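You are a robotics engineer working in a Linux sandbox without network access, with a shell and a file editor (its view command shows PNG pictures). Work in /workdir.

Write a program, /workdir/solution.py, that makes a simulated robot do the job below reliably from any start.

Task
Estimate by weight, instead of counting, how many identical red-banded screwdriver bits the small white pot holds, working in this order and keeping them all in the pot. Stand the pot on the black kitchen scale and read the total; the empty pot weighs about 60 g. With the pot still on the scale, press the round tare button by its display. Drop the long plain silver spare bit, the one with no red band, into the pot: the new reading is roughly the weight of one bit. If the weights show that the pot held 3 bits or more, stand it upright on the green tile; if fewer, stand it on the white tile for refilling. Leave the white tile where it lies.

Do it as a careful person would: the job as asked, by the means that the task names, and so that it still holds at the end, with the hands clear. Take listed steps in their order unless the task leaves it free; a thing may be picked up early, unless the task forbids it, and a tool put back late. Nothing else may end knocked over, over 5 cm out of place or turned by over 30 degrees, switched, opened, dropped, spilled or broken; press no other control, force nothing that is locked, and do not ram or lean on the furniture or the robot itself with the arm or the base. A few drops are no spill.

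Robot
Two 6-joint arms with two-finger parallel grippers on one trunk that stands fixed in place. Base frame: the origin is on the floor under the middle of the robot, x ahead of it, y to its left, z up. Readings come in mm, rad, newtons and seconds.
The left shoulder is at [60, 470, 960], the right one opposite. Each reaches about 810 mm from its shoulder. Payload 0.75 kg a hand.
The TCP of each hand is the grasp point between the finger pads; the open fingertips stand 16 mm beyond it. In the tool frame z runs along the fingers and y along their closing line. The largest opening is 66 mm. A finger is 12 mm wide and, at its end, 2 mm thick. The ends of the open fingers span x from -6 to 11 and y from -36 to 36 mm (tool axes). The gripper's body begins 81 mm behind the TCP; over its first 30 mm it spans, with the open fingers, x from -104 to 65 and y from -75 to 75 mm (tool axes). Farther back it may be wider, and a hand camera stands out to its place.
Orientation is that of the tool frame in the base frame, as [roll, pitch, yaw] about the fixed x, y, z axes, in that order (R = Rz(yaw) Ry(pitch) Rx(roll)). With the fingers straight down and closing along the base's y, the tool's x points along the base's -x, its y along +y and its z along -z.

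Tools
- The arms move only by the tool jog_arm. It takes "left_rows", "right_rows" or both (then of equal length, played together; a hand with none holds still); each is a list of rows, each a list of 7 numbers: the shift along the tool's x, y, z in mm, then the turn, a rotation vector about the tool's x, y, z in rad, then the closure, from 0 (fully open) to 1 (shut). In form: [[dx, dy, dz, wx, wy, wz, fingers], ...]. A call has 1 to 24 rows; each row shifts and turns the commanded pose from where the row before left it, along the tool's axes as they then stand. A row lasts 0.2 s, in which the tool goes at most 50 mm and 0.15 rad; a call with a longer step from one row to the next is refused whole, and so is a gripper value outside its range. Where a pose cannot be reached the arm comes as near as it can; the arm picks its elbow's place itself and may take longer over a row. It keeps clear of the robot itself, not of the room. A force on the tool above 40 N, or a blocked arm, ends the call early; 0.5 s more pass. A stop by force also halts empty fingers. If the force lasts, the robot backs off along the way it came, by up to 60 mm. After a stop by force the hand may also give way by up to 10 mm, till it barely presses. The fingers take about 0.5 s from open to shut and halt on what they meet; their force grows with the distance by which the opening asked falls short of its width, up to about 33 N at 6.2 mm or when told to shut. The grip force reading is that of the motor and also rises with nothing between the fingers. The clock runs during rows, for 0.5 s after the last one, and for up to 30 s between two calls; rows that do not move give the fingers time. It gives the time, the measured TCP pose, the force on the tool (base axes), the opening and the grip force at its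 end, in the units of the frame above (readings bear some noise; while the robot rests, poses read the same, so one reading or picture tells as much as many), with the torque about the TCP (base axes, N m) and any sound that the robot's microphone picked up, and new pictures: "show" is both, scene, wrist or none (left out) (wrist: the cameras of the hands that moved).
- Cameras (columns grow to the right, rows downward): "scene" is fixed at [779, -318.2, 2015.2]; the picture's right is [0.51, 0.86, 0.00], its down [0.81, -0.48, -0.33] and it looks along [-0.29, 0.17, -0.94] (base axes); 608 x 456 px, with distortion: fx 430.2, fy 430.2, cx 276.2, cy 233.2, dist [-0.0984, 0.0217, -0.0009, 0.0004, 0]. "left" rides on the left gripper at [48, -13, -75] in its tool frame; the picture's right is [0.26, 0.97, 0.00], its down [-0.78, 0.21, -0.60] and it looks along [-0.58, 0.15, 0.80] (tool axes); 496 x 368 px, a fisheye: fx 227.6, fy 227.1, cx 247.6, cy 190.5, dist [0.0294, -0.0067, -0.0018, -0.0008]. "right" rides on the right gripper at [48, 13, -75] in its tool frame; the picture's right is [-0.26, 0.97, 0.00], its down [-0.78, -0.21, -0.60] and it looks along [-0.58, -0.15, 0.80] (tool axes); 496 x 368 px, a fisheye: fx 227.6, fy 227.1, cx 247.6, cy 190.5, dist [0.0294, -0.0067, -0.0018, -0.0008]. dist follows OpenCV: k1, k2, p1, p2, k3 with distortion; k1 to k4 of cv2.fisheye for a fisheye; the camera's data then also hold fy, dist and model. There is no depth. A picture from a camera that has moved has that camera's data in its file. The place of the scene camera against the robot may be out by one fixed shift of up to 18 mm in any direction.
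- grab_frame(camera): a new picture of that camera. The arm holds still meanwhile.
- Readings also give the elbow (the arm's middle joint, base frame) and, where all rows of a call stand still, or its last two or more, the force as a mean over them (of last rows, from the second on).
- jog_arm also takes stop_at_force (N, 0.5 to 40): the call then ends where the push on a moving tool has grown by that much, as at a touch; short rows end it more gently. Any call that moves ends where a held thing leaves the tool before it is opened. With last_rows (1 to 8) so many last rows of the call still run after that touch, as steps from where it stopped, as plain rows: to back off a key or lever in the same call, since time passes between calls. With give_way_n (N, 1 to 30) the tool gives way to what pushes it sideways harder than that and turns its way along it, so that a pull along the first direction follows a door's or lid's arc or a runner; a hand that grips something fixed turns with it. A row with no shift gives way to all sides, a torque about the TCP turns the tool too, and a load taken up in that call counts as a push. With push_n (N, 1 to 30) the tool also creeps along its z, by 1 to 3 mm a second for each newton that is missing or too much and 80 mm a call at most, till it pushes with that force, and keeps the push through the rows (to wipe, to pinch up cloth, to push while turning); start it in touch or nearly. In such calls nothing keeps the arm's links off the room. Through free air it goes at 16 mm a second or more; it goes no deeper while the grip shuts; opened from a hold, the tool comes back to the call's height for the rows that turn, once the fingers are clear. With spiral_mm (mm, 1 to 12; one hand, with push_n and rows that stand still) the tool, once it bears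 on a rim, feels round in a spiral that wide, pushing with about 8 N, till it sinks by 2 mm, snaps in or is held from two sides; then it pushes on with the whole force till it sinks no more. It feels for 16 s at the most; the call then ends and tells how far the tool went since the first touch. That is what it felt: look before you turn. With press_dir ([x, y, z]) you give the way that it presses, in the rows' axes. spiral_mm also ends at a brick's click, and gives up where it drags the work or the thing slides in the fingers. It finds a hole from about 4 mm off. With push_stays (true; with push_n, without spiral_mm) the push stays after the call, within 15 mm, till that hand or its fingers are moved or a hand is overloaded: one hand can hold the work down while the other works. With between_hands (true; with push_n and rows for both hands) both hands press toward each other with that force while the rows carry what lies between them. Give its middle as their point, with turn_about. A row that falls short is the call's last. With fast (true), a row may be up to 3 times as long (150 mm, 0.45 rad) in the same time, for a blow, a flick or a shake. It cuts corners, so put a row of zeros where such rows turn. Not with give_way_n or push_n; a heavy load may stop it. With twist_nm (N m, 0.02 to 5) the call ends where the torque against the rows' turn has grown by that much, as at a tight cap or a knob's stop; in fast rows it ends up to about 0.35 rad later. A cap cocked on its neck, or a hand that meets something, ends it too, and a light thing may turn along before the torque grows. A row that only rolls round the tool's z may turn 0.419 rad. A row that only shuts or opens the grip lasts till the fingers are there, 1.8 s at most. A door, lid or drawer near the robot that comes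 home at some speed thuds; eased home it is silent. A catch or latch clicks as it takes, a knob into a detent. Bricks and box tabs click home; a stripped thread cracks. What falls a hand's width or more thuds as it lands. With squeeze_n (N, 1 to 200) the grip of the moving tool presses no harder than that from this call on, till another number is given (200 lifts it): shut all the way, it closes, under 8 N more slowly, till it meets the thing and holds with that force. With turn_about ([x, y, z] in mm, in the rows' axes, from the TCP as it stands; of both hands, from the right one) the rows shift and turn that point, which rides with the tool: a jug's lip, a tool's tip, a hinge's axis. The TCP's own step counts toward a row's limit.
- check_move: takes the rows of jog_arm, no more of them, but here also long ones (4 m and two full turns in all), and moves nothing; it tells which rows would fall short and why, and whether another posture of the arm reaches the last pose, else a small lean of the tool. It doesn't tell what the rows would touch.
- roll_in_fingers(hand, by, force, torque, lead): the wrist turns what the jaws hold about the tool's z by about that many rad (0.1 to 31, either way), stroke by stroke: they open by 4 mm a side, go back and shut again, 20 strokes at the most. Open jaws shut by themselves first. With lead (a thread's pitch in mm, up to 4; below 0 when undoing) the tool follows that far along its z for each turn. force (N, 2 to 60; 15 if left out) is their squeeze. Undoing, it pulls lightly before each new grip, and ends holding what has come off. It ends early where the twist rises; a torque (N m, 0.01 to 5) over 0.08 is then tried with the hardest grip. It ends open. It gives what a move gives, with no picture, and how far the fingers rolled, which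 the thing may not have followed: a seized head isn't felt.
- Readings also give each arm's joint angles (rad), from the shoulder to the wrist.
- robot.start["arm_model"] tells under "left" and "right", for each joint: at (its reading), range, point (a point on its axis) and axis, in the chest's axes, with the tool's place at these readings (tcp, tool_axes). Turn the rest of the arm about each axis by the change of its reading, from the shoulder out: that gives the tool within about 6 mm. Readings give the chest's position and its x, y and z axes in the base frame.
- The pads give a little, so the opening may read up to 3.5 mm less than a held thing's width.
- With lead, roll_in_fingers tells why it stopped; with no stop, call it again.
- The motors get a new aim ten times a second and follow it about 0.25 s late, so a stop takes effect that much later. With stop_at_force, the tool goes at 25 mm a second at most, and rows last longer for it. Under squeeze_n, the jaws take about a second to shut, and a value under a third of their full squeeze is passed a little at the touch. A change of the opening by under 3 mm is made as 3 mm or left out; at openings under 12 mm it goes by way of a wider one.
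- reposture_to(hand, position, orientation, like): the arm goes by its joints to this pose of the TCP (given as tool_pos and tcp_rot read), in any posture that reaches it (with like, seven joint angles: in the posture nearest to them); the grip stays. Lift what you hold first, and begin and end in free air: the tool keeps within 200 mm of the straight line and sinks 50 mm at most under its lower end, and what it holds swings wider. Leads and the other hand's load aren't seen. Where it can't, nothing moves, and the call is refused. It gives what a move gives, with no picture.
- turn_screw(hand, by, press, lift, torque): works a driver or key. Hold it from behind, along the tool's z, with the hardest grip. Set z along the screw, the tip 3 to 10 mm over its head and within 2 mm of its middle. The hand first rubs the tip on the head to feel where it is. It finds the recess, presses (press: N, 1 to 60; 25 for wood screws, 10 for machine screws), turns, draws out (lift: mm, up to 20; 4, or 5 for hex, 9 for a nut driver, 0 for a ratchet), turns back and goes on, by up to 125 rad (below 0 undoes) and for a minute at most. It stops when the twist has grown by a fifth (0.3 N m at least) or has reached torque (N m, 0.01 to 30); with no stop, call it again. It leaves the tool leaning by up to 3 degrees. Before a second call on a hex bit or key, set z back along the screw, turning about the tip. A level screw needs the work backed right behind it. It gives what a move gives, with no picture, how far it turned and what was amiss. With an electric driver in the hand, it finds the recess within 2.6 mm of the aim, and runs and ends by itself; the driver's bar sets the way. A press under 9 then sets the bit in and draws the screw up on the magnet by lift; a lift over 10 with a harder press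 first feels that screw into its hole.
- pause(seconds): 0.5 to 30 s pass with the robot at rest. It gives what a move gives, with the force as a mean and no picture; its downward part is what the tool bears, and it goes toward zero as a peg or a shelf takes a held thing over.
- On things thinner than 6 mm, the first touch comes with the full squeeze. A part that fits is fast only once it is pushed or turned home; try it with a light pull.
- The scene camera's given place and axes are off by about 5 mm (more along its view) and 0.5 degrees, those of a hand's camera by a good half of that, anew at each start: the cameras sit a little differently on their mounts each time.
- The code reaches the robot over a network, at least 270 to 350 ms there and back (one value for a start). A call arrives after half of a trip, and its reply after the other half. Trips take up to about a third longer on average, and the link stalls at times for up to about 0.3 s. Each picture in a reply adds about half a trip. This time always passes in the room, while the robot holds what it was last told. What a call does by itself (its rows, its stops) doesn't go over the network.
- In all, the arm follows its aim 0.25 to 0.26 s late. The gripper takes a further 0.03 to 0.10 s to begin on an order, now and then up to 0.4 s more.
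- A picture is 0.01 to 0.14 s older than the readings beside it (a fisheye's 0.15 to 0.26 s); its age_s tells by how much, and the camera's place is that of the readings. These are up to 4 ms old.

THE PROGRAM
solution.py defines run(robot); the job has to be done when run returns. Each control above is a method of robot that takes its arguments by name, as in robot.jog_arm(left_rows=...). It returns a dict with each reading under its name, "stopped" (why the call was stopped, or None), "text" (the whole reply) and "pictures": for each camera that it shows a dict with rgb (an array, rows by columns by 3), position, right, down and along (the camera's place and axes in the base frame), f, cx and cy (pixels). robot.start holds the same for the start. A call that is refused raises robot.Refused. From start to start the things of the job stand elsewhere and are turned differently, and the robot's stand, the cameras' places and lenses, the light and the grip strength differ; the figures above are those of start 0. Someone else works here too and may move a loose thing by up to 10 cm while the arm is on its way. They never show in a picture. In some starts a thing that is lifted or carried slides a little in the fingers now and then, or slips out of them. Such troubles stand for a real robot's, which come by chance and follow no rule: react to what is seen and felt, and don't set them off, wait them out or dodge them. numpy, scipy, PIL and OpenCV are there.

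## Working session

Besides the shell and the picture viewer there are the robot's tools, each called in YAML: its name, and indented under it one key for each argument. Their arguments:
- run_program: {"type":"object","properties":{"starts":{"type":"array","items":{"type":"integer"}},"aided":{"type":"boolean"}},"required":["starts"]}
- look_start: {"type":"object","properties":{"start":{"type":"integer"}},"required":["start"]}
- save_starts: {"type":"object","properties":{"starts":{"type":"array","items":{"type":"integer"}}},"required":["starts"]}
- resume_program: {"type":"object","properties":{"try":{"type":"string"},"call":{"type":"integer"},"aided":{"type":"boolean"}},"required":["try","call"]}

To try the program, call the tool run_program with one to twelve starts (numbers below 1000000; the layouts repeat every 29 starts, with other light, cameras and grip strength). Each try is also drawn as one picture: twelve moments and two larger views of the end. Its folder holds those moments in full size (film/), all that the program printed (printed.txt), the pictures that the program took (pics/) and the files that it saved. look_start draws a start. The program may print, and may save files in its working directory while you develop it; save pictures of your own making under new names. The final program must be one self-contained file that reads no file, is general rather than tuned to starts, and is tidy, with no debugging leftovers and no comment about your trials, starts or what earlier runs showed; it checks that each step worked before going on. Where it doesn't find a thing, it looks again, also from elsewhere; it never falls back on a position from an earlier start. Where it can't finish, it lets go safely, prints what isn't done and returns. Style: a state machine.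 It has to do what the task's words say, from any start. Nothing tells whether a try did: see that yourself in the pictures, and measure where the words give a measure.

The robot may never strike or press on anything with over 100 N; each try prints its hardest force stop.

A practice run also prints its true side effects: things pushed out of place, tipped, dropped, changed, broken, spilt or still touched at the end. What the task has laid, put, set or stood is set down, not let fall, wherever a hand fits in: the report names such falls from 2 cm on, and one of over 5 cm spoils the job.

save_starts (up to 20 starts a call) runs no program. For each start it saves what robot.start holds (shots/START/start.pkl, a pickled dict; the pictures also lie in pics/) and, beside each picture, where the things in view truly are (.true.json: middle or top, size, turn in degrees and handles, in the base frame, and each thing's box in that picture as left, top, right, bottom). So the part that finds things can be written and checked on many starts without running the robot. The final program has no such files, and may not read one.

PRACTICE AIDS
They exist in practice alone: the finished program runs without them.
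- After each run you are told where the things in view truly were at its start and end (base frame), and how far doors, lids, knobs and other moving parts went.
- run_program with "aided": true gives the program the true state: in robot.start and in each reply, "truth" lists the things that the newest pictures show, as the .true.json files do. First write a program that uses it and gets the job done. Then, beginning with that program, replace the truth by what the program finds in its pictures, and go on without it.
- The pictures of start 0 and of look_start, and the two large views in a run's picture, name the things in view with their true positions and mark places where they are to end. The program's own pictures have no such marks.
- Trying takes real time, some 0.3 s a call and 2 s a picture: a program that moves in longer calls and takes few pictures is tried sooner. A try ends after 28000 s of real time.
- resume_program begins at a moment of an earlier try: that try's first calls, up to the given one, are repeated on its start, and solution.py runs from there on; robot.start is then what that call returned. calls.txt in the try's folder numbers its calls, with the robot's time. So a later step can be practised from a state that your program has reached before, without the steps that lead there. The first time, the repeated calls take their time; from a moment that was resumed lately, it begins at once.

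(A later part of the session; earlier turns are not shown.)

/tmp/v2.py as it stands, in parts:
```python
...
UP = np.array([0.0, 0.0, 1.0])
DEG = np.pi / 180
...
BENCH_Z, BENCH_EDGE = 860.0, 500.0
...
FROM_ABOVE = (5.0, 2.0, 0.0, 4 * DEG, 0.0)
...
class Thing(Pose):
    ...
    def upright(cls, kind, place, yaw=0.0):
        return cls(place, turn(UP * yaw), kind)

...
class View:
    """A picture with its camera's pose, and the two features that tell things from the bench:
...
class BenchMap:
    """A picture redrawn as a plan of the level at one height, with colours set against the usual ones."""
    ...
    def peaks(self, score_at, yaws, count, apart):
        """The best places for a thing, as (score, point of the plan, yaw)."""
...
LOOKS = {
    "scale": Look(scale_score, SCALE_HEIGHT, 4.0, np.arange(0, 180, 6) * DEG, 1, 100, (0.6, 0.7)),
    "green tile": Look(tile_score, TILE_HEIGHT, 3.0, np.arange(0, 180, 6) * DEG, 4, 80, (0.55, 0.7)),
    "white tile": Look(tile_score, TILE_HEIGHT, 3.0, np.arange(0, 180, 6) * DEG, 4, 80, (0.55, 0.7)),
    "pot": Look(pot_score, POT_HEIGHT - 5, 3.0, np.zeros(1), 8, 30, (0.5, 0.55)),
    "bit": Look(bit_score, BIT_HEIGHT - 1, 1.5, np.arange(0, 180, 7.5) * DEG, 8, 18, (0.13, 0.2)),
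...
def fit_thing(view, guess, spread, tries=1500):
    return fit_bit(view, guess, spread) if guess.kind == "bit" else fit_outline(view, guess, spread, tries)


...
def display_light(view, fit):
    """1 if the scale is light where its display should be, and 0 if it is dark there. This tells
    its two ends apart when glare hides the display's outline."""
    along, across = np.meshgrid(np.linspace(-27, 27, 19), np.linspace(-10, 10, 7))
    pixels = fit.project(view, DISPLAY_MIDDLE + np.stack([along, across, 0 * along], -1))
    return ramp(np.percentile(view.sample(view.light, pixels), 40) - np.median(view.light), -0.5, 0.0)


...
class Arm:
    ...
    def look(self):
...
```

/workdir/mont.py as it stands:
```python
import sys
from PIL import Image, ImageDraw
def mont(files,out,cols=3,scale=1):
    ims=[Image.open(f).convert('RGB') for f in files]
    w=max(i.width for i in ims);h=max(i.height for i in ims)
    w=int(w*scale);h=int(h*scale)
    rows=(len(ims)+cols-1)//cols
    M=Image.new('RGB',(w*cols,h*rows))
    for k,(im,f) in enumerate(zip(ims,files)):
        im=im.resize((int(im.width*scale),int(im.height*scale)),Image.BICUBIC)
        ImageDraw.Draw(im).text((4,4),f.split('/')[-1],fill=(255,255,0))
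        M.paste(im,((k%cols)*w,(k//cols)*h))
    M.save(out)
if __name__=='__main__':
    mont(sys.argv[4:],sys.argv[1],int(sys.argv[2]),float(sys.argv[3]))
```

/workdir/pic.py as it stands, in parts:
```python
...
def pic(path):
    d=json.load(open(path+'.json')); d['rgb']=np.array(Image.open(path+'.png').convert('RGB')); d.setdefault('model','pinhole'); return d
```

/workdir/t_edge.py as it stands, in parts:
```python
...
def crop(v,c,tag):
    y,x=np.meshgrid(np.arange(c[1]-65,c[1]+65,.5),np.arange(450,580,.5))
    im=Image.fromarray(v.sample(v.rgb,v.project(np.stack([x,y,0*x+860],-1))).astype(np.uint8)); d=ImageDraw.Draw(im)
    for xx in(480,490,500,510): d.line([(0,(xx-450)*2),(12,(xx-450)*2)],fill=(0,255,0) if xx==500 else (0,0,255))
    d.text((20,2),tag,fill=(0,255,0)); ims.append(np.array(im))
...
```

run_program:
  starts: [37591,38607,39623,40639,41655,42671,43687,44703,45719,46735,47751,48767]

```text
start 37591: the program ran to its end; ended at 271 s after 143 calls; force stops 0; side effects: none; picture: runs/046_start37591/film.png
truly, at the start (base frame, mm): glue pot middle [567.0, -33.0, 885.0], turned 179.0 degrees; kitchen scale pan top [620.0, 114.0, 878.0], turned 180.0 degrees; kitchen scale tare button middle [565.0, 218.0, 879.0], slid to -0.0 (shut 0.0, open 2.0); long driver bit middle [536.0, -185.0, 863.0], turned -143.0 degrees; green subway tile middle [622.0, 335.0, 864.0], turned 95.0 degrees; white subway tile middle [686.0, -412.0, 864.0], turned 71.0 degrees; kitchen scale middle [620.0, 132.0, 869.0], turned 180.0 degrees; driver bit middle [572.0, -22.0, 873.0], turned 179.0 degrees; driver bit middle [571.0, -33.0, 873.0], turned 179.0 degrees; driver bit middle [571.0, -44.0, 873.0], turned 179.0 degrees
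truly, at the end (base frame, mm): glue pot middle [626.0, 335.0, 893.0], turned -147.0 degrees; kitchen scale pan top [620.0, 114.0, 878.0], turned 180.0 degrees; kitchen scale tare button middle [565.0, 218.0, 879.0], slid to -0.0 (shut 0.0, open 2.0); long driver bit middle [609.0, 335.0, 883.0], turned 86.0 degrees; green subway tile middle [622.0, 335.0, 864.0], turned 95.0 degrees; white subway tile middle [686.0, -412.0, 864.0], turned 71.0 degrees; patched panel middle [620.0, 630.0, 869.0], turned -90.0 degrees; driver bit middle [618.0, 349.0, 875.0], turned -137.0 degrees
truly, parts that move: kitchen scale tare button slides from 0 (shut) to 2 (open) mm: -0 at the start, -0 to 2 on the way, -0 at the end; trim bench middle drawer slides from 0 (shut) to 360 (open) mm: 0 at the start, 0 to 0 on the way, 0 at the end; trim bench right drawer slides from 0 (shut) to 360 (open) mm: 0 at the start, 0 to 0 on the way, 0 at the end; trim bench left drawer slides from 0 (shut) to 360 (open) mm: 0 at the start, 0 to 0 on the way, 0 at the end
The pot with its bits weighs 126 g.
Setback while trying to drop the spare bit into the pot: the bit is not where it was expected.
One bit weighs 11 g, so the pot held about 6 bits.
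The pot stands on the green tile.
Done.

start 38607: the program ran to its end; ended at 274 s after 141 calls; force stops 0; side effects: none; picture: runs/046_start38607/film.png
truly, at the start (base frame, mm): glue pot middle [568.0, -218.0, 885.0], turned 166.0 degrees; kitchen scale pan top [620.0, -60.0, 878.0], turned -180.0 degrees; kitchen scale tare button middle [565.0, 44.0, 879.0], slid to -0.0 (shut 0.0, open 2.0); long driver bit middle [512.0, -308.0, 863.0], turned 121.0 degrees; green subway tile middle [563.0, 342.0, 864.0], turned -23.0 degrees; white subway tile middle [578.0, -403.0, 864.0], turned -15.0 degrees; driver bit middle [570.0, -230.0, 873.0], turned 166.0 degrees; driver bit middle [572.0, -219.0, 873.0], turned 166.0 degrees; driver bit middle [575.0, -208.0, 873.0], turned 166.0 degrees; kitchen scale middle [620.0, -42.0, 869.0], turned -180.0 degrees
truly, at the end (base frame, mm): glue pot middle [566.0, 344.0, 893.0], turned -140.0 degrees; kitchen scale pan top [620.0, -60.0, 878.0], turned 180.0 degrees; kitchen scale tare button middle [565.0, 44.0, 879.0], slid to -0.0 (shut 0.0, open 2.0); long driver bit middle [567.0, 351.0, 887.0], turned -72.0 degrees; green subway tile middle [563.0, 342.0, 864.0], turned -23.0 degrees; white subway tile middle [578.0, -403.0, 864.0], turned -15.0 degrees; driver bit middle [559.0, 351.0, 881.0], turned -144.0 degrees; driver bit middle [567.0, 343.0, 881.0], turned -147.0 degrees; patched panel middle [620.0, 580.0, 869.0], turned -90.0 degrees; driver bit middle [572.0, 335.0, 875.0], turned -149.0 degrees; driver bit middle [576.0, 329.0, 875.0], turned -149.0 degrees
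truly, parts that move: kitchen scale tare button slides from 0 (shut) to 2 (open) mm: -0 at the start, -0 to 2 on the way, -0 at the end; trim bench middle drawer slides from 0 (shut) to 360 (open) mm: 0 at the start, 0 to 0 on the way, 0 at the end; trim bench right drawer slides from 0 (shut) to 360 (open) mm: 0 at the start, 0 to 0 on the way, 0 at the end; trim bench left drawer slides from 0 (shut) to 360 (open) mm: 0 at the start, 0 to 0 on the way, 0 at the end
The pot with its bits weighs 126 g.
One bit weighs 11 g, so the pot held about 6 bits.
The pot stands on the green tile.
Done.

start 39623: the program ran to its end; ended at 554 s after 226 calls; force stops 0; side effects: none; picture: runs/046_start39623/film.png
truly, at the start (base frame, mm): glue pot middle [681.0, -244.0, 885.0], turned 2.0 degrees; kitchen scale pan top [620.0, -98.0, 878.0], turned 180.0 degrees; kitchen scale tare button middle [565.0, 6.0, 879.0], slid to -0.0 (shut 0.0, open 2.0); long driver bit middle [522.0, -278.0, 863.0], turned 26.0 degrees; green subway tile middle [665.0, 279.0, 864.0], turned 59.0 degrees; white subway tile middle [621.0, -547.0, 864.0], turned 156.0 degrees; kitchen scale middle [620.0, -80.0, 869.0], turned 180.0 degrees
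truly, at the end (base frame, mm): glue pot middle [618.0, 10.0, 903.0], turned -23.0 degrees; kitchen scale pan top [620.0, -98.0, 878.0], turned 180.0 degrees; long driver bit middle [522.0, -278.0, 863.0], turned 26.0 degrees; green subway tile middle [665.0, 279.0, 864.0], turned 59.0 degrees; white subway tile middle [621.0, -547.0, 864.0], turned 156.0 degrees; patched panel middle [620.0, 530.0, 869.0], turned -90.0 degrees
truly, parts that move: kitchen scale tare button slides from 0 (shut) to 2 (open) mm: -0 at the start, -0 to 2 on the way, -0 at the end; trim bench middle drawer slides from 0 (shut) to 360 (open) mm: 0 at the start, 0 to 0 on the way, 0 at the end; trim bench right drawer slides from 0 (shut) to 360 (open) mm: 0 at the start, 0 to 0 on the way, 0 at the end; trim bench left drawer slides from 0 (shut) to 360 (open) mm: 0 at the start, 0 to 0 on the way, 0 at the end
The pot with its bits weighs 126 g.
Setback while trying to tare the scale: the left arm cannot reach there.
Setback while trying to tare the scale: the scale is not where it was expected.
Setback while trying to tare the scale: the scale is nowhere to be seen.
Setback while trying to tare the scale: the scale is nowhere to be seen.
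Setback while trying to tare the scale: the scale is nowhere to be seen.
Setback while trying to tare the scale: the scale is nowhere to be seen.
Setback while trying to tare the scale: the scale is nowhere to be seen.
Not done: tare the scale; drop the spare bit into the pot; read the weight of one bit; stand the pot on its tile.

start 40639: the program ran to its end; ended at 303 s after 149 calls; force stops 0; side effects: none; picture: runs/046_start40639/film.png
truly, at the start (base frame, mm): glue pot middle [680.0, -300.0, 885.0], turned -20.0 degrees; kitchen scale pan top [654.0, -98.0, 878.0], turned 180.0 degrees; kitchen scale tare button middle [599.0, 6.0, 879.0], slid to -0.0 (shut 0.0, open 2.0); long driver bit middle [560.0, -368.0, 863.0], turned -4.0 degrees; green subway tile middle [624.0, 177.0, 864.0], turned 3.0 degrees; white subway tile middle [569.0, -503.0, 864.0], turned 113.0 degrees; driver bit middle [672.0, -309.0, 873.0], turned -20.0 degrees; driver bit middle [676.0, -299.0, 873.0], turned -20.0 degrees; driver bit middle [672.0, -309.0, 867.0], turned -20.0 degrees
truly, at the end (base frame, mm): glue pot middle [627.0, 176.0, 893.0], turned 11.0 degrees; kitchen scale pan top [654.0, -98.0, 878.0], turned 180.0 degrees; kitchen scale tare button middle [599.0, 6.0, 879.0], slid to -0.0 (shut 0.0, open 2.0); long driver bit middle [628.0, 160.0, 878.0], turned 4.0 degrees; green subway tile middle [624.0, 177.0, 864.0], turned 3.0 degrees; white subway tile middle [569.0, -503.0, 864.0], turned 113.0 degrees; patched panel middle [620.0, 480.0, 869.0], turned -90.0 degrees
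truly, parts that move: kitchen scale tare button slides from 0 (shut) to 2 (open) mm: -0 at the start, -0 to 2 on the way, -0 at the end; trim bench middle drawer slides from 0 (shut) to 360 (open) mm: 0 at the start, 0 to 0 on the way, 0 at the end; trim bench right drawer slides from 0 (shut) to 360 (open) mm: 0 at the start, 0 to 0 on the way, 0 at the end; trim bench left drawer slides from 0 (shut) to 360 (open) mm: 0 at the start, 0 to 0 on the way, 0 at the end
The pot with its bits weighs 126 g.
One bit weighs 11 g, so the pot held about 6 bits.
The pot stands on the green tile.
Done.

start 41655: the program ran to its end; ended at 213 s after 124 calls; force stops 0; side effects: none; picture: runs/046_start41655/film.png
truly, at the start (base frame, mm): glue pot middle [633.0, -319.0, 885.0], turned 55.0 degrees; kitchen scale pan top [620.0, -137.0, 878.0], turned 180.0 degrees; kitchen scale tare button middle [565.0, -33.0, 879.0], slid to -0.0 (shut 0.0, open 2.0); long driver bit middle [521.0, -347.0, 863.0], turned 23.0 degrees; green subway tile middle [642.0, 162.0, 864.0], turned -176.0 degrees; white subway tile middle [597.0, -476.0, 864.0], turned 85.0 degrees; driver bit middle [621.0, -317.0, 873.0], turned 55.0 degrees; driver bit middle [630.0, -323.0, 873.0], turned 55.0 degrees; driver bit middle [639.0, -329.0, 873.0], turned 55.0 degrees; kitchen scale middle [620.0, -119.0, 869.0], turned 180.0 degrees
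truly, at the end (base frame, mm): glue pot middle [643.0, 161.0, 893.0], turned 95.0 degrees; kitchen scale pan top [620.0, -137.0, 878.0], turned 180.0 degrees; kitchen scale tare button middle [565.0, -33.0, 879.0], slid to -0.0 (shut 0.0, open 2.0); long driver bit middle [631.0, 167.0, 881.0], turned 54.0 degrees; green subway tile middle [642.0, 162.0, 864.0], turned -176.0 degrees; white subway tile middle [597.0, -476.0, 864.0], turned 85.0 degrees; patched panel middle [620.0, 530.0, 869.0], turned -90.0 degrees
truly, parts that move: kitchen scale tare button slides from 0 (shut) to 2 (open) mm: -0 at the start, -0 to 2 on the way, -0 at the end; trim bench middle drawer slides from 0 (shut) to 360 (open) mm: 0 at the start, 0 to 0 on the way, 0 at the end; trim bench right drawer slides from 0 (shut) to 360 (open) mm: 0 at the start, 0 to 0 on the way, 0 at the end; trim bench left drawer slides from 0 (shut) to 360 (open) mm: 0 at the start, 0 to 0 on the way, 0 at the end
The pot with its bits weighs 126 g.
One bit weighs 11 g, so the pot held about 6 bits.
The pot stands on the green tile.
Done.

start 42671: the program ran to its end; ended at 252 s after 131 calls; force stops 0; side effects: none; picture: runs/046_start42671/film.png
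truly, at the start (base frame, mm): glue pot middle [689.0, -262.0, 885.0], turned -107.0 degrees; kitchen scale pan top [620.0, -93.0, 878.0], turned 180.0 degrees; kitchen scale tare button middle [565.0, 11.0, 879.0], slid to -0.0 (shut 0.0, open 2.0); long driver bit middle [523.0, -393.0, 863.0], turned -161.0 degrees; green subway tile middle [655.0, 327.0, 864.0], turned -22.0 degrees; white subway tile middle [656.0, -419.0, 864.0], turned 24.0 degrees; kitchen scale middle [620.0, -75.0, 869.0], turned 180.0 degrees
truly, at the end (base frame, mm): glue pot middle [656.0, 327.0, 893.0], turned -43.0 degrees; kitchen scale pan top [620.0, -93.0, 878.0], turned 180.0 degrees; kitchen scale tare button middle [565.0, 11.0, 879.0], slid to -0.0 (shut 0.0, open 2.0); long driver bit middle [646.0, 324.0, 884.0], turned -100.0 degrees; green subway tile middle [655.0, 327.0, 864.0], turned -22.0 degrees; white subway tile middle [656.0, -419.0, 864.0], turned 24.0 degrees; patched panel middle [620.0, 580.0, 869.0], turned -90.0 degrees
truly, parts that move: kitchen scale tare button slides from 0 (shut) to 2 (open) mm: -0 at the start, -0 to 2 on the way, -0 at the end; trim bench middle drawer slides from 0 (shut) to 360 (open) mm: 0 at the start, 0 to 0 on the way, 0 at the end; trim bench right drawer slides from 0 (shut) to 360 (open) mm: 0 at the start, 0 to 0 on the way, 0 at the end; trim bench left drawer slides from 0 (shut) to 360 (open) mm: 0 at the start, 0 to 0 on the way, 0 at the end
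The pot with its bits weighs 126 g.
One bit weighs 11 g, so the pot held about 6 bits.
The pot stands on the green tile.
Done.

start 43687: the program ran to its end; ended at 298 s after 153 calls; force stops 0; side effects: none; picture: runs/046_start43687/film.png
truly, at the start (base frame, mm): glue pot middle [662.0, -247.0, 885.0], turned 133.0 degrees; kitchen scale pan top [620.0, -84.0, 878.0], turned 180.0 degrees; kitchen scale tare button middle [565.0, 20.0, 879.0], slid to -0.0 (shut 0.0, open 2.0); long driver bit middle [525.0, -304.0, 863.0], turned 80.0 degrees; green subway tile middle [637.0, 301.0, 864.0], turned -123.0 degrees; white subway tile middle [564.0, -497.0, 864.0], turned 90.0 degrees; kitchen scale middle [620.0, -66.0, 869.0], turned 180.0 degrees
truly, at the end (base frame, mm): glue pot middle [640.0, 298.0, 893.0], turned -169.0 degrees; kitchen scale pan top [620.0, -84.0, 878.0], turned 180.0 degrees; kitchen scale tare button middle [565.0, 20.0, 879.0], slid to -0.0 (shut 0.0, open 2.0); long driver bit middle [632.0, 304.0, 882.0], turned 82.0 degrees; green subway tile middle [637.0, 301.0, 864.0], turned -123.0 degrees; white subway tile middle [564.0, -497.0, 864.0], turned 90.0 degrees; patched panel middle [620.0, 530.0, 869.0], turned -90.0 degrees
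truly, parts that move: kitchen scale tare button slides from 0 (shut) to 2 (open) mm: -0 at the start, -0 to 2 on the way, -0 at the end; trim bench middle drawer slides from 0 (shut) to 360 (open) mm: 0 at the start, 0 to 0 on the way, 0 at the end; trim bench right drawer slides from 0 (shut) to 360 (open) mm: 0 at the start, 0 to 0 on the way, 0 at the end; trim bench left drawer slides from 0 (shut) to 360 (open) mm: 0 at the start, 0 to 0 on the way, 0 at the end
The pot with its bits weighs 126 g.
Setback while trying to drop the spare bit into the pot: the bit is not where it was expected.
One bit weighs 11 g, so the pot held about 6 bits.
The pot stands on the green tile.
Done.

start 44703: the program ran to its end; ended at 260 s after 142 calls; force stops 0; side effects: none; picture: runs/046_start44703/film.png
truly, at the start (base frame, mm): glue pot middle [600.0, -240.0, 885.0], turned -90.0 degrees; kitchen scale pan top [620.0, -88.0, 878.0], turned 180.0 degrees; kitchen scale tare button middle [565.0, 16.0, 879.0], slid to -0.0 (shut 0.0, open 2.0); long driver bit middle [521.0, -313.0, 863.0], turned 160.0 degrees; green subway tile middle [575.0, 271.0, 864.0], turned -132.0 degrees; white subway tile middle [698.0, -397.0, 864.0], turned -106.0 degrees; kitchen scale middle [620.0, -70.0, 869.0], turned 180.0 degrees
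truly, at the end (base frame, mm): glue pot middle [578.0, 271.0, 893.0], turned -54.0 degrees; kitchen scale pan top [620.0, -88.0, 878.0], turned 180.0 degrees; kitchen scale tare button middle [565.0, 16.0, 879.0], slid to -0.0 (shut 0.0, open 2.0); long driver bit middle [582.0, 277.0, 883.0], turned -149.0 degrees; green subway tile middle [575.0, 271.0, 864.0], turned -132.0 degrees; white subway tile middle [698.0, -397.0, 864.0], turned -106.0 degrees; patched panel middle [620.0, 530.0, 869.0], turned -90.0 degrees
truly, parts that move: kitchen scale tare button slides from 0 (shut) to 2 (open) mm: -0 at the start, -0 to 2 on the way, -0 at the end; trim bench middle drawer slides from 0 (shut) to 360 (open) mm: 0 at the start, 0 to 0 on the way, 0 at the end; trim bench right drawer slides from 0 (shut) to 360 (open) mm: 0 at the start, 0 to 0 on the way, 0 at the end; trim bench left drawer slides from 0 (shut) to 360 (open) mm: 0 at the start, 0 to 0 on the way, 0 at the end
The pot with its bits weighs 126 g.
One bit weighs 11 g, so the pot held about 6 bits.
The pot stands on the green tile.
Done.

start 45719: the program ran to its end; ended at 238 s after 132 calls; force stops 0; side effects: none; picture: runs/046_start45719/film.png
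truly, at the start (base frame, mm): glue pot middle [621.0, -247.0, 885.0], turned 174.0 degrees; kitchen scale pan top [620.0, -97.0, 878.0], turned 180.0 degrees; kitchen scale tare button middle [565.0, 7.0, 879.0], slid to -0.0 (shut 0.0, open 2.0); long driver bit middle [509.0, -289.0, 863.0], turned 83.0 degrees; green subway tile middle [568.0, 145.0, 864.0], turned 95.0 degrees; white subway tile middle [619.0, -398.0, 864.0], turned 124.0 degrees; kitchen scale middle [620.0, -79.0, 869.0], turned 180.0 degrees
truly, at the end (base frame, mm): glue pot middle [568.0, 143.0, 893.0], turned -154.0 degrees; kitchen scale pan top [620.0, -97.0, 878.0], turned 180.0 degrees; kitchen scale tare button middle [565.0, 7.0, 879.0], slid to -0.0 (shut 0.0, open 2.0); long driver bit middle [556.0, 152.0, 881.0], turned 54.0 degrees; green subway tile middle [568.0, 145.0, 864.0], turned 95.0 degrees; white subway tile middle [619.0, -398.0, 864.0], turned 124.0 degrees; patched panel middle [620.0, 430.0, 869.0], turned -90.0 degrees
truly, parts that move: kitchen scale tare button slides from 0 (shut) to 2 (open) mm: -0 at the start, -0 to 2 on the way, -0 at the end; trim bench middle drawer slides from 0 (shut) to 360 (open) mm: 0 at the start, 0 to 0 on the way, 0 at the end; trim bench right drawer slides from 0 (shut) to 360 (open) mm: 0 at the start, 0 to 0 on the way, 0 at the end; trim bench left drawer slides from 0 (shut) to 360 (open) mm: 0 at the start, 0 to 0 on the way, 0 at the end
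The pot with its bits weighs 126 g.
One bit weighs 11 g, so the pot held about 6 bits.
The pot stands on the green tile.
Done.

start 46735: the program ran to its end; ended at 275 s after 145 calls; force stops 0; side effects: none; picture: runs/046_start46735/film.png
truly, at the start (base frame, mm): glue pot middle [610.0, -269.0, 885.0], turned -31.0 degrees; kitchen scale pan top [620.0, -78.0, 878.0], turned 180.0 degrees; kitchen scale tare button middle [565.0, 26.0, 879.0], slid to -0.0 (shut 0.0, open 2.0); long driver bit middle [521.0, -410.0, 863.0], turned -81.0 degrees; green subway tile middle [674.0, 300.0, 864.0], turned -49.0 degrees; white subway tile middle [678.0, -424.0, 864.0], turned 54.0 degrees; kitchen scale middle [620.0, -60.0, 869.0], turned 180.0 degrees
truly, at the end (base frame, mm): glue pot middle [677.0, 301.0, 893.0], turned 37.0 degrees; kitchen scale pan top [620.0, -78.0, 878.0], turned 180.0 degrees; kitchen scale tare button middle [565.0, 26.0, 879.0], slid to -0.0 (shut 0.0, open 2.0); long driver bit middle [662.0, 303.0, 875.0], turned 83.0 degrees; green subway tile middle [674.0, 300.0, 864.0], turned -49.0 degrees; white subway tile middle [678.0, -424.0, 864.0], turned 54.0 degrees; patched panel middle [620.0, 530.0, 869.0], turned -90.0 degrees
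truly, parts that move: kitchen scale tare button slides from 0 (shut) to 2 (open) mm: -0 at the start, -0 to 2 on the way, -0 at the end; trim bench middle drawer slides from 0 (shut) to 360 (open) mm: 0 at the start, 0 to 0 on the way, 0 at the end; trim bench right drawer slides from 0 (shut) to 360 (open) mm: 0 at the start, 0 to 0 on the way, 0 at the end; trim bench left drawer slides from 0 (shut) to 360 (open) mm: 0 at the start, 0 to 0 on the way, 0 at the end
The pot with its bits weighs 126 g.
One bit weighs 11 g, so the pot held about 6 bits.
The pot stands on the green tile.
Done.

start 47751: the program ran to its end; ended at 286 s after 148 calls; force stops 0; side effects: none; picture: runs/046_start47751/film.png
truly, at the start (base frame, mm): glue pot middle [656.0, -268.0, 885.0], turned -52.0 degrees; kitchen scale pan top [620.0, -85.0, 878.0], turned 180.0 degrees; kitchen scale tare button middle [565.0, 19.0, 879.0], slid to -0.0 (shut 0.0, open 2.0); long driver bit middle [523.0, -419.0, 863.0], turned 137.0 degrees; green subway tile middle [608.0, 210.0, 864.0], turned 151.0 degrees; white subway tile middle [602.0, -608.0, 864.0], turned -179.0 degrees; driver bit middle [644.0, -271.0, 873.0], turned -52.0 degrees; driver bit middle [653.0, -265.0, 873.0], turned -52.0 degrees; driver bit middle [662.0, -258.0, 873.0], turned -52.0 degrees; kitchen scale middle [620.0, -67.0, 869.0], turned 180.0 degrees
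truly, at the end (base frame, mm): glue pot middle [610.0, 209.0, 893.0], turned -4.0 degrees; kitchen scale pan top [620.0, -85.0, 878.0], turned 180.0 degrees; kitchen scale tare button middle [565.0, 19.0, 879.0], slid to -0.0 (shut 0.0, open 2.0); long driver bit middle [601.0, 206.0, 887.0], turned -102.0 degrees; green subway tile middle [608.0, 210.0, 864.0], turned 151.0 degrees; white subway tile middle [602.0, -608.0, 864.0], turned -179.0 degrees; patched panel middle [620.0, 430.0, 869.0], turned -90.0 degrees
truly, parts that move: kitchen scale tare button slides from 0 (shut) to 2 (open) mm: -0 at the start, -0 to 2 on the way, -0 at the end; trim bench middle drawer slides from 0 (shut) to 360 (open) mm: 0 at the start, 0 to 0 on the way, 0 at the end; trim bench right drawer slides from 0 (shut) to 360 (open) mm: 0 at the start, 0 to 0 on the way, 0 at the end; trim bench left drawer slides from 0 (shut) to 360 (open) mm: 0 at the start, 0 to 0 on the way, 0 at the end
The pot with its bits weighs 126 g.
Setback while trying to drop the spare bit into the pot: the bit is not where it was expected.
One bit weighs 11 g, so the pot held about 6 bits.
The pot stands on the green tile.
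Done.

start 48767: the program ran to its end; ended at 266 s after 137 calls; force stops 0; side effects: none; picture: runs/046_start48767/film.png
truly, at the start (base frame, mm): glue pot middle [695.0, -235.0, 885.0], turned 65.0 degrees; kitchen scale pan top [620.0, -67.0, 878.0], turned 180.0 degrees; kitchen scale tare button middle [565.0, 37.0, 879.0], slid to -0.0 (shut 0.0, open 2.0); long driver bit middle [507.0, -321.0, 863.0], turned -78.0 degrees; green subway tile middle [629.0, 195.0, 864.0], turned 120.0 degrees; white subway tile middle [657.0, -491.0, 864.0], turned 95.0 degrees; kitchen scale middle [620.0, -49.0, 869.0], turned 180.0 degrees
truly, at the end (base frame, mm): glue pot middle [629.0, 194.0, 893.0], turned 93.0 degrees; kitchen scale pan top [620.0, -67.0, 878.0], turned 180.0 degrees; kitchen scale tare button middle [565.0, 37.0, 879.0], slid to -0.0 (shut 0.0, open 2.0); long driver bit middle [625.0, 199.0, 878.0], turned -93.0 degrees; green subway tile middle [629.0, 195.0, 864.0], turned 120.0 degrees; white subway tile middle [657.0, -491.0, 864.0], turned 95.0 degrees; patched panel middle [620.0, 430.0, 869.0], turned -90.0 degrees
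truly, parts that move: kitchen scale tare button slides from 0 (shut) to 2 (open) mm: -0 at the start, -0 to 2 on the way, -0 at the end; trim bench middle drawer slides from 0 (shut) to 360 (open) mm: 0 at the start, 0 to 0 on the way, 0 at the end; trim bench right drawer slides from 0 (shut) to 360 (open) mm: 0 at the start, 0 to 0 on the way, 0 at the end; trim bench left drawer slides from 0 (shut) to 360 (open) mm: 0 at the start, 0 to 0 on the way, 0 at the end
The pot with its bits weighs 126 g.
One bit weighs 11 g, so the pot held about 6 bits.
Setback while trying to stand the pot on its tile: the right arm was stopped in row 8 (right hand): the held thing left the tool; the commanded pose is now the measured one.
The pot stands on the green tile.
Done.
```

View /workdir/runs/046_start39623/film.png

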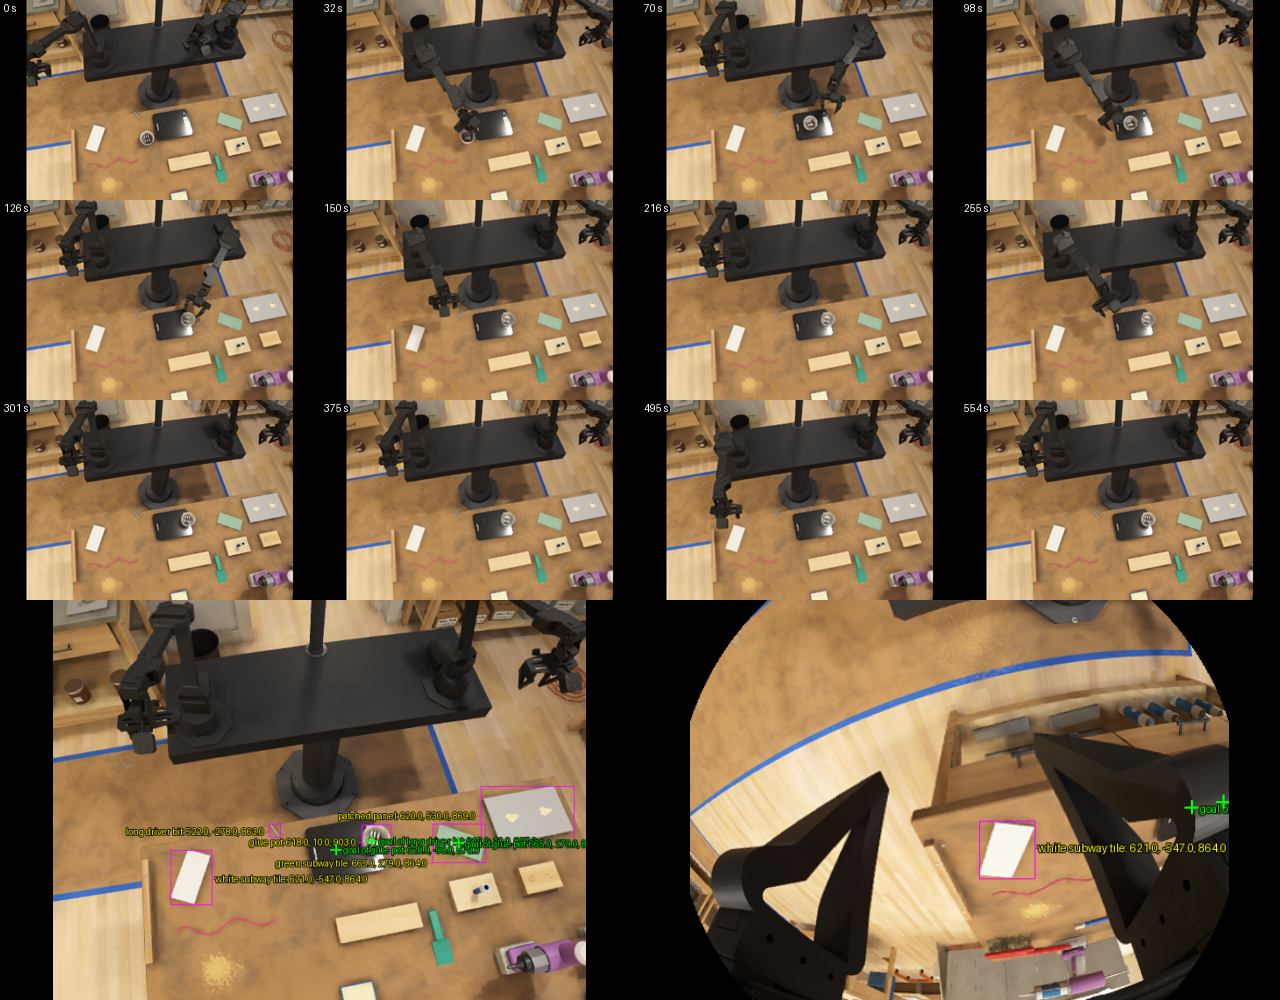

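```bash
cd /workdir && head -100 runs/046_start39623/calls.txt | cut -c1-220; ls runs/046_start39623/pics | grep png | head -60
```

```text
1 1.7 s reposture_to
2 4.2 s reposture_to
3 4.6 s grab_frame
4 19.3 s jog_arm
5 19.7 s grab_frame
6 22.6 s jog_arm
7 23.0 s grab_frame
8 25.1 s jog_arm
9 25.5 s grab_frame
10 27.6 s jog_arm
11 27.9 s grab_frame
12 30.0 s jog_arm
13 31.8 s jog_arm
14 32.1 s grab_frame
15 36.0 s jog_arm
16 36.3 s grab_frame
17 37.0 s grab_frame
18 38.8 s jog_arm
19 40.3 s jog_arm
20 41.7 s jog_arm
21 43.1 s jog_arm
22 44.6 s jog_arm
23 46.7 s jog_arm
24 48.8 s jog_arm
25 50.6 s jog_arm
26 51.0 s grab_frame
27 51.6 s grab_frame
28 53.5 s jog_arm
29 57.8 s jog_arm
30 63.3 s jog_arm
31 63.6 s grab_frame
32 66.5 s jog_arm
33 66.8 s grab_frame
34 70.5 s jog_arm
35 70.8 s grab_frame
36 75.3 s jog_arm
37 75.7 s grab_frame
38 79.0 s jog_arm
39 79.4 s grab_frame
40 82.4 s jog_arm
41 82.7 s grab_frame
42 85.3 s jog_arm
43 86.9 s jog_arm
44 89.0 s jog_arm
45 93.5 s jog_arm
46 98.0 s jog_arm
47 98.3 s grab_frame
48 100.8 s jog_arm
49 104.5 s jog_arm
50 105.9 s jog_arm
51 107.3 s jog_arm
52 108.8 s jog_arm
53 110.2 s jog_arm
54 112.5 s jog_arm
55 114.1 s jog_arm
56 116.2 s jog_arm
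57 120.8 s jog_arm
58 126.0 s jog_arm
59 126.3 s grab_frame
60 129.0 s jog_arm
61 133.4 s jog_arm
62 133.8 s grab_frame
63 139.4 s jog_arm
64 139.7 s grab_frame
65 142.0 s jog_arm
66 146.3 s jog_arm
67 149.8 s jog_arm
68 150.1 s grab_frame
69 152.8 s jog_arm
70 156.0 s jog_arm
71 159.3 s jog_arm
72 159.6 s grab_frame
73 161.8 s jog_arm
74 164.7 s jog_arm
75 168.8 s jog_arm
76 169.1 s grab_frame
77 171.3 s jog_arm
78 175.2 s jog_arm
79 179.7 s jog_arm
80 180.0 s grab_frame
81 182.6 s jog_arm
82 186.9 s jog_arm
83 190.8 s jog_arm
84 191.2 s grab_frame
85 193.3 s jog_arm
86 197.0 s jog_arm
87 200.5 s jog_arm
88 200.8 s grab_frame
89 203.3 s jog_arm
90 206.5 s jog_arm
91 210.2 s jog_arm
92 210.6 s grab_frame
93 212.6 s jog_arm
94 216.0 s jog_arm
95 216.3 s grab_frame
96 221.7 s jog_arm
97 222.0 s grab_frame
98 224.5 s jog_arm
99 228.6 s jog_arm
100 232.1 s jog_arm
000_left.png
000_right.png
000_scene.png
003_scene.png
006_right.png
008_right.png
011_right.png
013_right.png
017_right.png
019_right.png
020_right.png
032_right.png
033_right.png
039_left.png
041_left.png
044_left.png
046_left.png
049_left.png
052_left.png
060_right.png
076_left.png
080_scene.png
082_right.png
088_right.png
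093_right.png
098_right.png
103_left.png
108_left.png
112_left.png
117_right.png
121_scene.png
123_right.png
128_right.png
133_right.png
137_right.png
142_left.png
147_left.png
151_left.png
156_right.png
160_scene.png
162_right.png
167_right.png
171_right.png
176_right.png
180_left.png
185_left.png
189_left.png
194_right.png
197_scene.png
199_right.png
203_right.png
208_right.png
212_right.png
217_left.png
221_left.png
225_left.png
230_right.png
233_scene.png
235_right.png
239_right.png
```

```bash
cd /workdir && P=runs/046_start39623/pics; python mont.py /tmp/m.png 3 1 $P/032_right.png $P/039_left.png $P/041_left.png $P/044_left.png $P/046_left.png $P/049_left.png $P/052_left.png $P/060_right.png $P/076_left.png; cat $P/060_right.json | head -c 900
```

```text
{"position": [552.5, -211.0, 974.4], "right": [-0.2276, 0.9619, 0.1516], "down": [0.3343, -0.0689, 0.9399], "along": [0.9146, 0.2645, -0.306], "f": 227.6, "cx": 247.6, "cy": 190.5, "fy": 227.1, "dist": [0.0294, -0.0067, -0.0018, -0.0008], "model": "fisheye", "age_s": 0.215}
```

View /tmp/m.png

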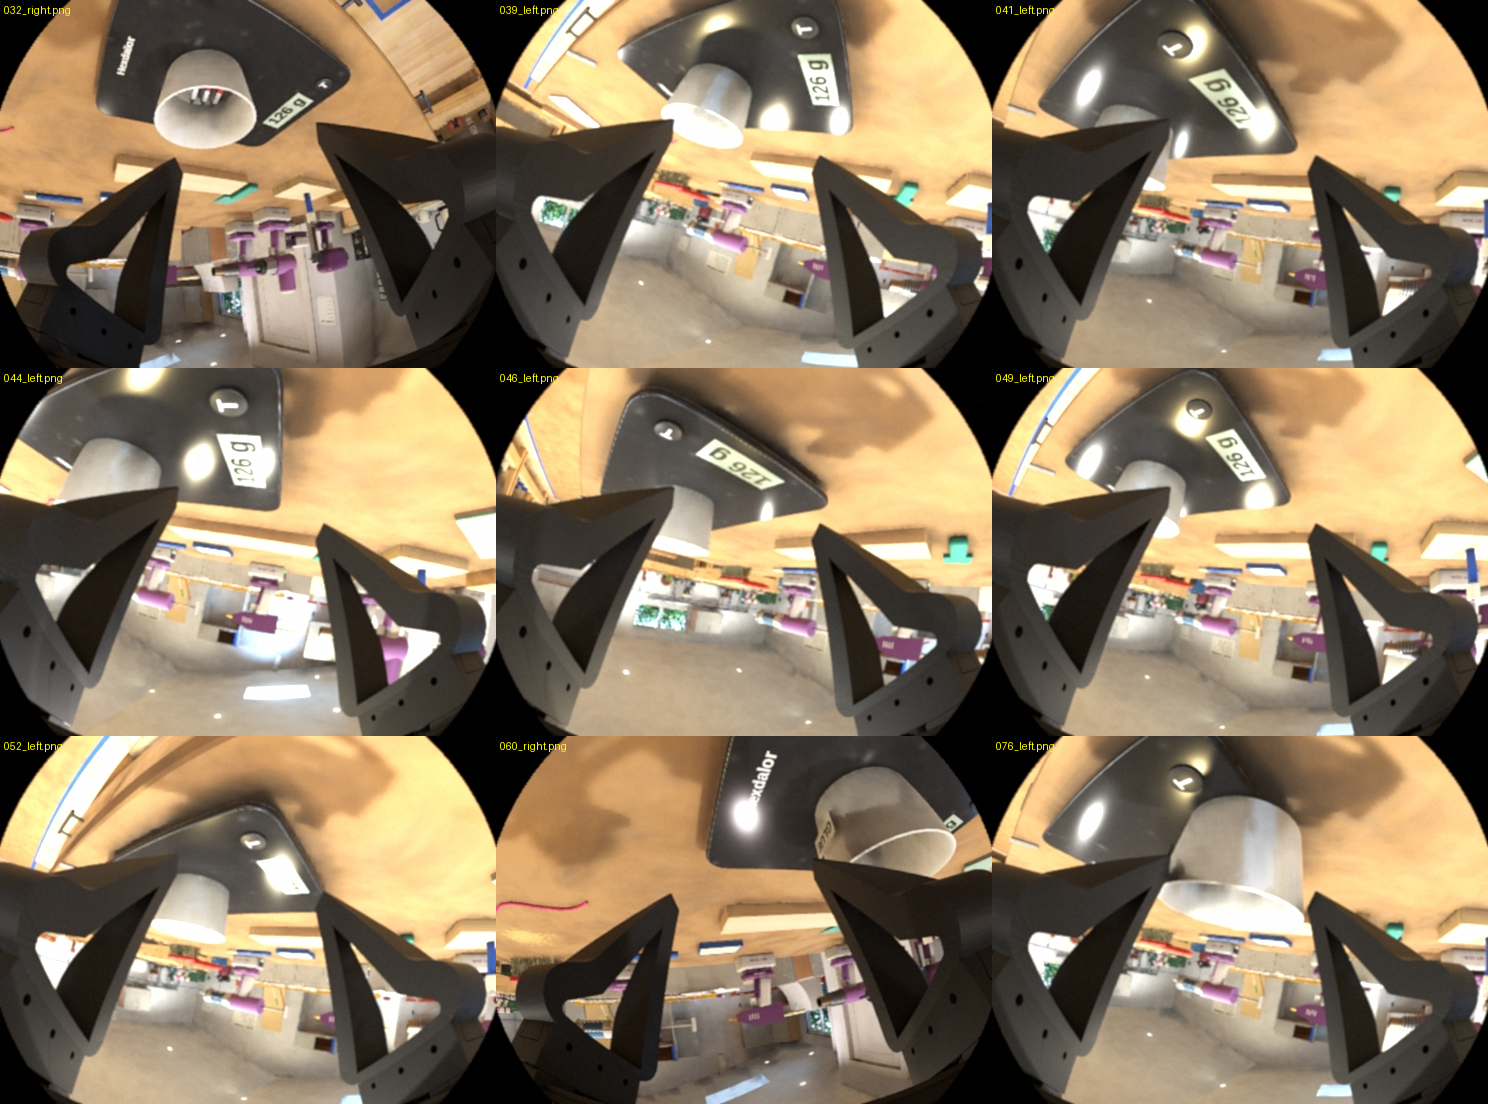

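```bash
cd /workdir && cat lib.py pic.py | head -60; cat t_scale.py | head -40; cat dev/spy.py | head -80
```

```text
import glob
exec(''.join(open(f).read() for f in sorted(glob.glob('/workdir/src/[a-z]_*.py'))))
np.set_printoptions(precision=1,suppress=True,linewidth=200)
import pickle
def unplain(x):
    if isinstance(x,tuple) and len(x)==2 and isinstance(x[0],str) and isinstance(x[1],dict):
        if x[0]=='View':
            d=x[1]; v=View(d['lens']); v.eye,v.axes,v.pivot,v.hidden=d['eye'],d['axes'],d['pivot'],d['hidden'].astype(np.float32); return v
        if x[0]=='Thing' and 'yaw' in x[1]: return Thing.upright(**x[1])
        return globals()[x[0]](**{k:unplain(v) for k,v in x[1].items()})
    return x
def loadlog(d): return [{k:unplain(v) for k,v in e.items()} for e in pickle.load(open(f'/workdir/runs/{d}/log.pkl','rb'))]
from lib import *
import json
from PIL import Image
def pic(path):
    d=json.load(open(path+'.json')); d['rgb']=np.array(Image.open(path+'.png').convert('RGB')); d.setdefault('model','pinhole'); return d
from lib import *
import sys
for d in sys.argv[1:]:
    for i,e in enumerate(loadlog(d)):
        if e['kind']!='scale' or i>24: continue
        f=fit_outline(e['view'],e['guess'],e['spread']); o=e['fit']
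        print(d[-1],i,e['tag'][:6],'was %.2f %.2f'%(o.support,o.in_sight),o.camera_turn/DEG,o.thing.place-e['true'].place,' now %.2f %.2f'%(f.support,f.in_sight),f.camera_turn/DEG,f.thing.place-e['true'].place)
import pickle
np.set_printoptions(precision=1,suppress=True,linewidth=200)
N={'pot':'glue pot','scale':'kitchen scale','green tile':'green subway tile','white tile':'white subway tile','bit':'long driver bit'}
LOG=[]; TR={}
class Spy:
    def __init__(s,r): s.r=r; s.start=r.start; s.Refused=r.Refused; s.n=-1; s.note(r.start)
    def note(s,r):
        for t in r.get('truth',[]): TR[t['name']]=t
        s.last=r; s.n+=1; s.clock=r['clock'] if 'clock' in r else s.clock; return r
    def __getattr__(s,n): return lambda **k: s.note(getattr(s.r,n)(**k))
def true(k):
    if N[k] not in TR: return None
    t=TR[N[k]]; return Thing.upright(k,np.r_[t['centre'][:2],t['foot_top_z'][0]],(t['yaw']-(180 if k=='scale' else 0))*DEG)
def plain(x):
    if isinstance(x,View): return ('View',dict(lens=x.lens,eye=x.eye,axes=x.axes,pivot=x.pivot,hidden=x.hidden>0))
    if isinstance(x,(Thing,Pose,Fit)): return (type(x).__name__,{k:plain(v) for k,v in vars(x).items()})
    return x
def keep(**k): LOG.append({a:plain(b) for a,b in k.items()})
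```

```bash
cd /workdir && ls -d runs/*/log.pkl | sed 's/runs.\(...\).*/\1/' | uniq -c | tr '\n' ' '; cat dev/wrap.py | head -90
```

```text
      1 003       4 004       1 005       3 006       4 007       4 008       3 009       3 011       6 012       6 013       6 017       1 018       6 022       8 024      10 025       4 026       5 027       3 028       4 029       4 030       3 033       4 042       4 043      12 044 import sys,builtins
_run=run
def run(robot):
    robot=Spy(robot); MV=[]; DET=open('detail.txt','w')
    def dp(*a): builtins.print(*a,file=DET)
    def both(*a): dp('[%.0f]'%robot.clock,*a); builtins.print('[%.0f]'%robot.clock,*a)
    globals()['print']=both
    of=Arm.follow
    def follow(s,path):
        r=of(s,path); qc=s.inverse(s.aim,s.joints)
        MV.append(dict(h=s.name,q=s.joints,des=path[-1],qc=qc,fall=s.falling.copy(),run=r[1],extra=s.extra_lag.copy(),F=robot.last[s.name+'_contact_force'],caller=sys._getframe(1).f_code.co_name))
        g=s.forward(path[-1])[0].place
        dp('      #%d'%robot.n,s.name[0],sys._getframe(1).f_code.co_name,g,'err',s.read.place-g,'el %.2f'%s.joints[2],'tilt %.0f'%(np.arccos(-s.pose.axes[2,2])/DEG),'F %.0f'%np.linalg.norm(robot.last[s.name+'_contact_force']),'w',s.width)
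        return r
    Arm.follow=follow
    op=Arm.play
    def play(s,c,**k):
        r=op(s,c,**k)
        if r: both('STOP',s.name,r,'el %.2f'%s.joints[2],'w',s.width,robot.last[s.name+'_contact_force'])
        snd=[l for l in robot.last['text'].split('\n') if 'sound' in l or 'hear' in l or 'short' in l]
        if snd: (dp if snd==['heard: click'] else both)('NOTE',snd)
        return r
    Arm.play=play
    oft=Job.fit_near
    def ft(s,view,kind,spread):
        f=oft(s,view,kind,spread); g=s.things[kind]; t=true(kind); c=sys._getframe(1); name=c.f_code.co_name
        if name=='refit': name=c.f_back.f_code.co_name
        keep(view=view,guess=g,fit=f,true=t,kind=kind,spread=spread,tag=name,tilt=TR.get(N[kind],{}).get('tilt'))
        dp('  FIT',len(LOG)-1,name,kind,'sup %.2f %.2f'%(f.support,f.in_sight),'step',f.thing.place-g.place,'cam',f.camera_turn/DEG,*(['slant %.0f'%(f.thing.slant/DEG)] if f.thing.slant>.02 else []),*(('true',f.thing.place-t.place,'tilt',TR[N[kind]].get('tilt')) if t else ()))
        return f
    Job.fit_near=ft
    ord_=read_display
    def rd(view,fit):
        ink,px=display_ink(view,fit)
        if ink is not None: dp('  OCR %.2f %.2f %d'%max(match_number(ink,c,b*px) for c in(1,2,3) for b in(.5,.9,1.3)))
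        else: dp('  OCR hidden')
        return ord_(view,fit)
    globals()['read_display']=rd
    osi=Job.search_in
    def si(s,view,kind):
        osi(s,view,kind); t=true(kind); dp('  SEARCH',len(LOG),'hand' if view.from_hand else 'scene',kind,s.things[kind].place if kind in s.things else None,t.place if t else '')
        if kind in('bit','pot'): keep(view=view,kind=kind,tag='search',true=t,found=s.things.get(kind))
    Job.search_in=si
    if 'HOOK' in globals(): HOOK(robot)
    try: _run(robot)
    finally: pickle.dump(LOG,open('log.pkl','wb')); pickle.dump(MV,open('mv.pkl','wb')); DET.close()
```

```bash
cd /workdir && cat > t22.py <<'E'
from pic import *
P='runs/046_start39623/pics/'
for n in ('003_scene','080_scene','121_scene'):
    v=View(pic(P+n)); look=LOOKS['scale']
    plan=BenchMap(v,BENCH_Z+look.level,look.step)
    for s,p,y in plan.peaks(look.score,look.yaws,2,100):
        print(n,'peak %.2f'%s,p,y/DEG)
        for h in (0,np.pi):
            f=fit_thing(v,Thing.upright('scale',p-18*UP,y+h),FROM_ABOVE,400); print('    ',f.thing.place,'%.0f sup %.2f sight %.2f light %.2f'%(f.thing.yaw/DEG,f.support,f.in_sight,display_light(v,f)))
E
python t22.py; python - <<'E'
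from PIL import Image
a=Image.open('/workdir/runs/046_start39623/pics/080_scene.png').crop((250,220,450,330)).resize((1000,550),Image.BICUBIC); a.save('/tmp/c.png')
E
```

```text
003_scene peak 0.84 [626. -76. 878.] 0.0
     [624.  -73.9 859.9] 0 sup 0.89 sight 1.00 light 1.00
     [624.1 -73.5 860. ] -180 sup 0.77 sight 1.00 light 0.00
003_scene peak 0.43 [ 634. -176.  878.] 6.0
     [ 626.3 -172.6  860.1] 2 sup 0.31 sight 1.00 light 0.00
     [ 626.1 -172.4  860.1] -178 sup 0.36 sight 1.00 light 1.00
080_scene peak 0.82 [626. -76. 878.] 0.0
     [624.1 -73.9 859.9] 0 sup 0.74 sight 1.00 light 0.99
     [624.1 -73.8 860. ] -180 sup 0.70 sight 1.00 light 0.00
080_scene peak 0.35 [622. 508. 878.] 0.0
     [617.9 514.8 860.7] 0 sup 0.45 sight 1.00 light 1.00
     [620.3 507.1 859.7] 178 sup 0.44 sight 1.00 light 1.00
121_scene peak 0.82 [626. -76. 878.] 0.0
     [624.1 -73.8 859.9] 0 sup 0.74 sight 1.00 light 0.99
     [624.1 -73.7 859.9] -180 sup 0.71 sight 1.00 light 0.00
121_scene peak 0.34 [622. 508. 878.] 0.0
     [622.8 514.8 860.5] 0 sup 0.46 sight 1.00 light 1.00
     [620.4 507.1 859.6] 178 sup 0.44 sight 1.00 light 1.00
```

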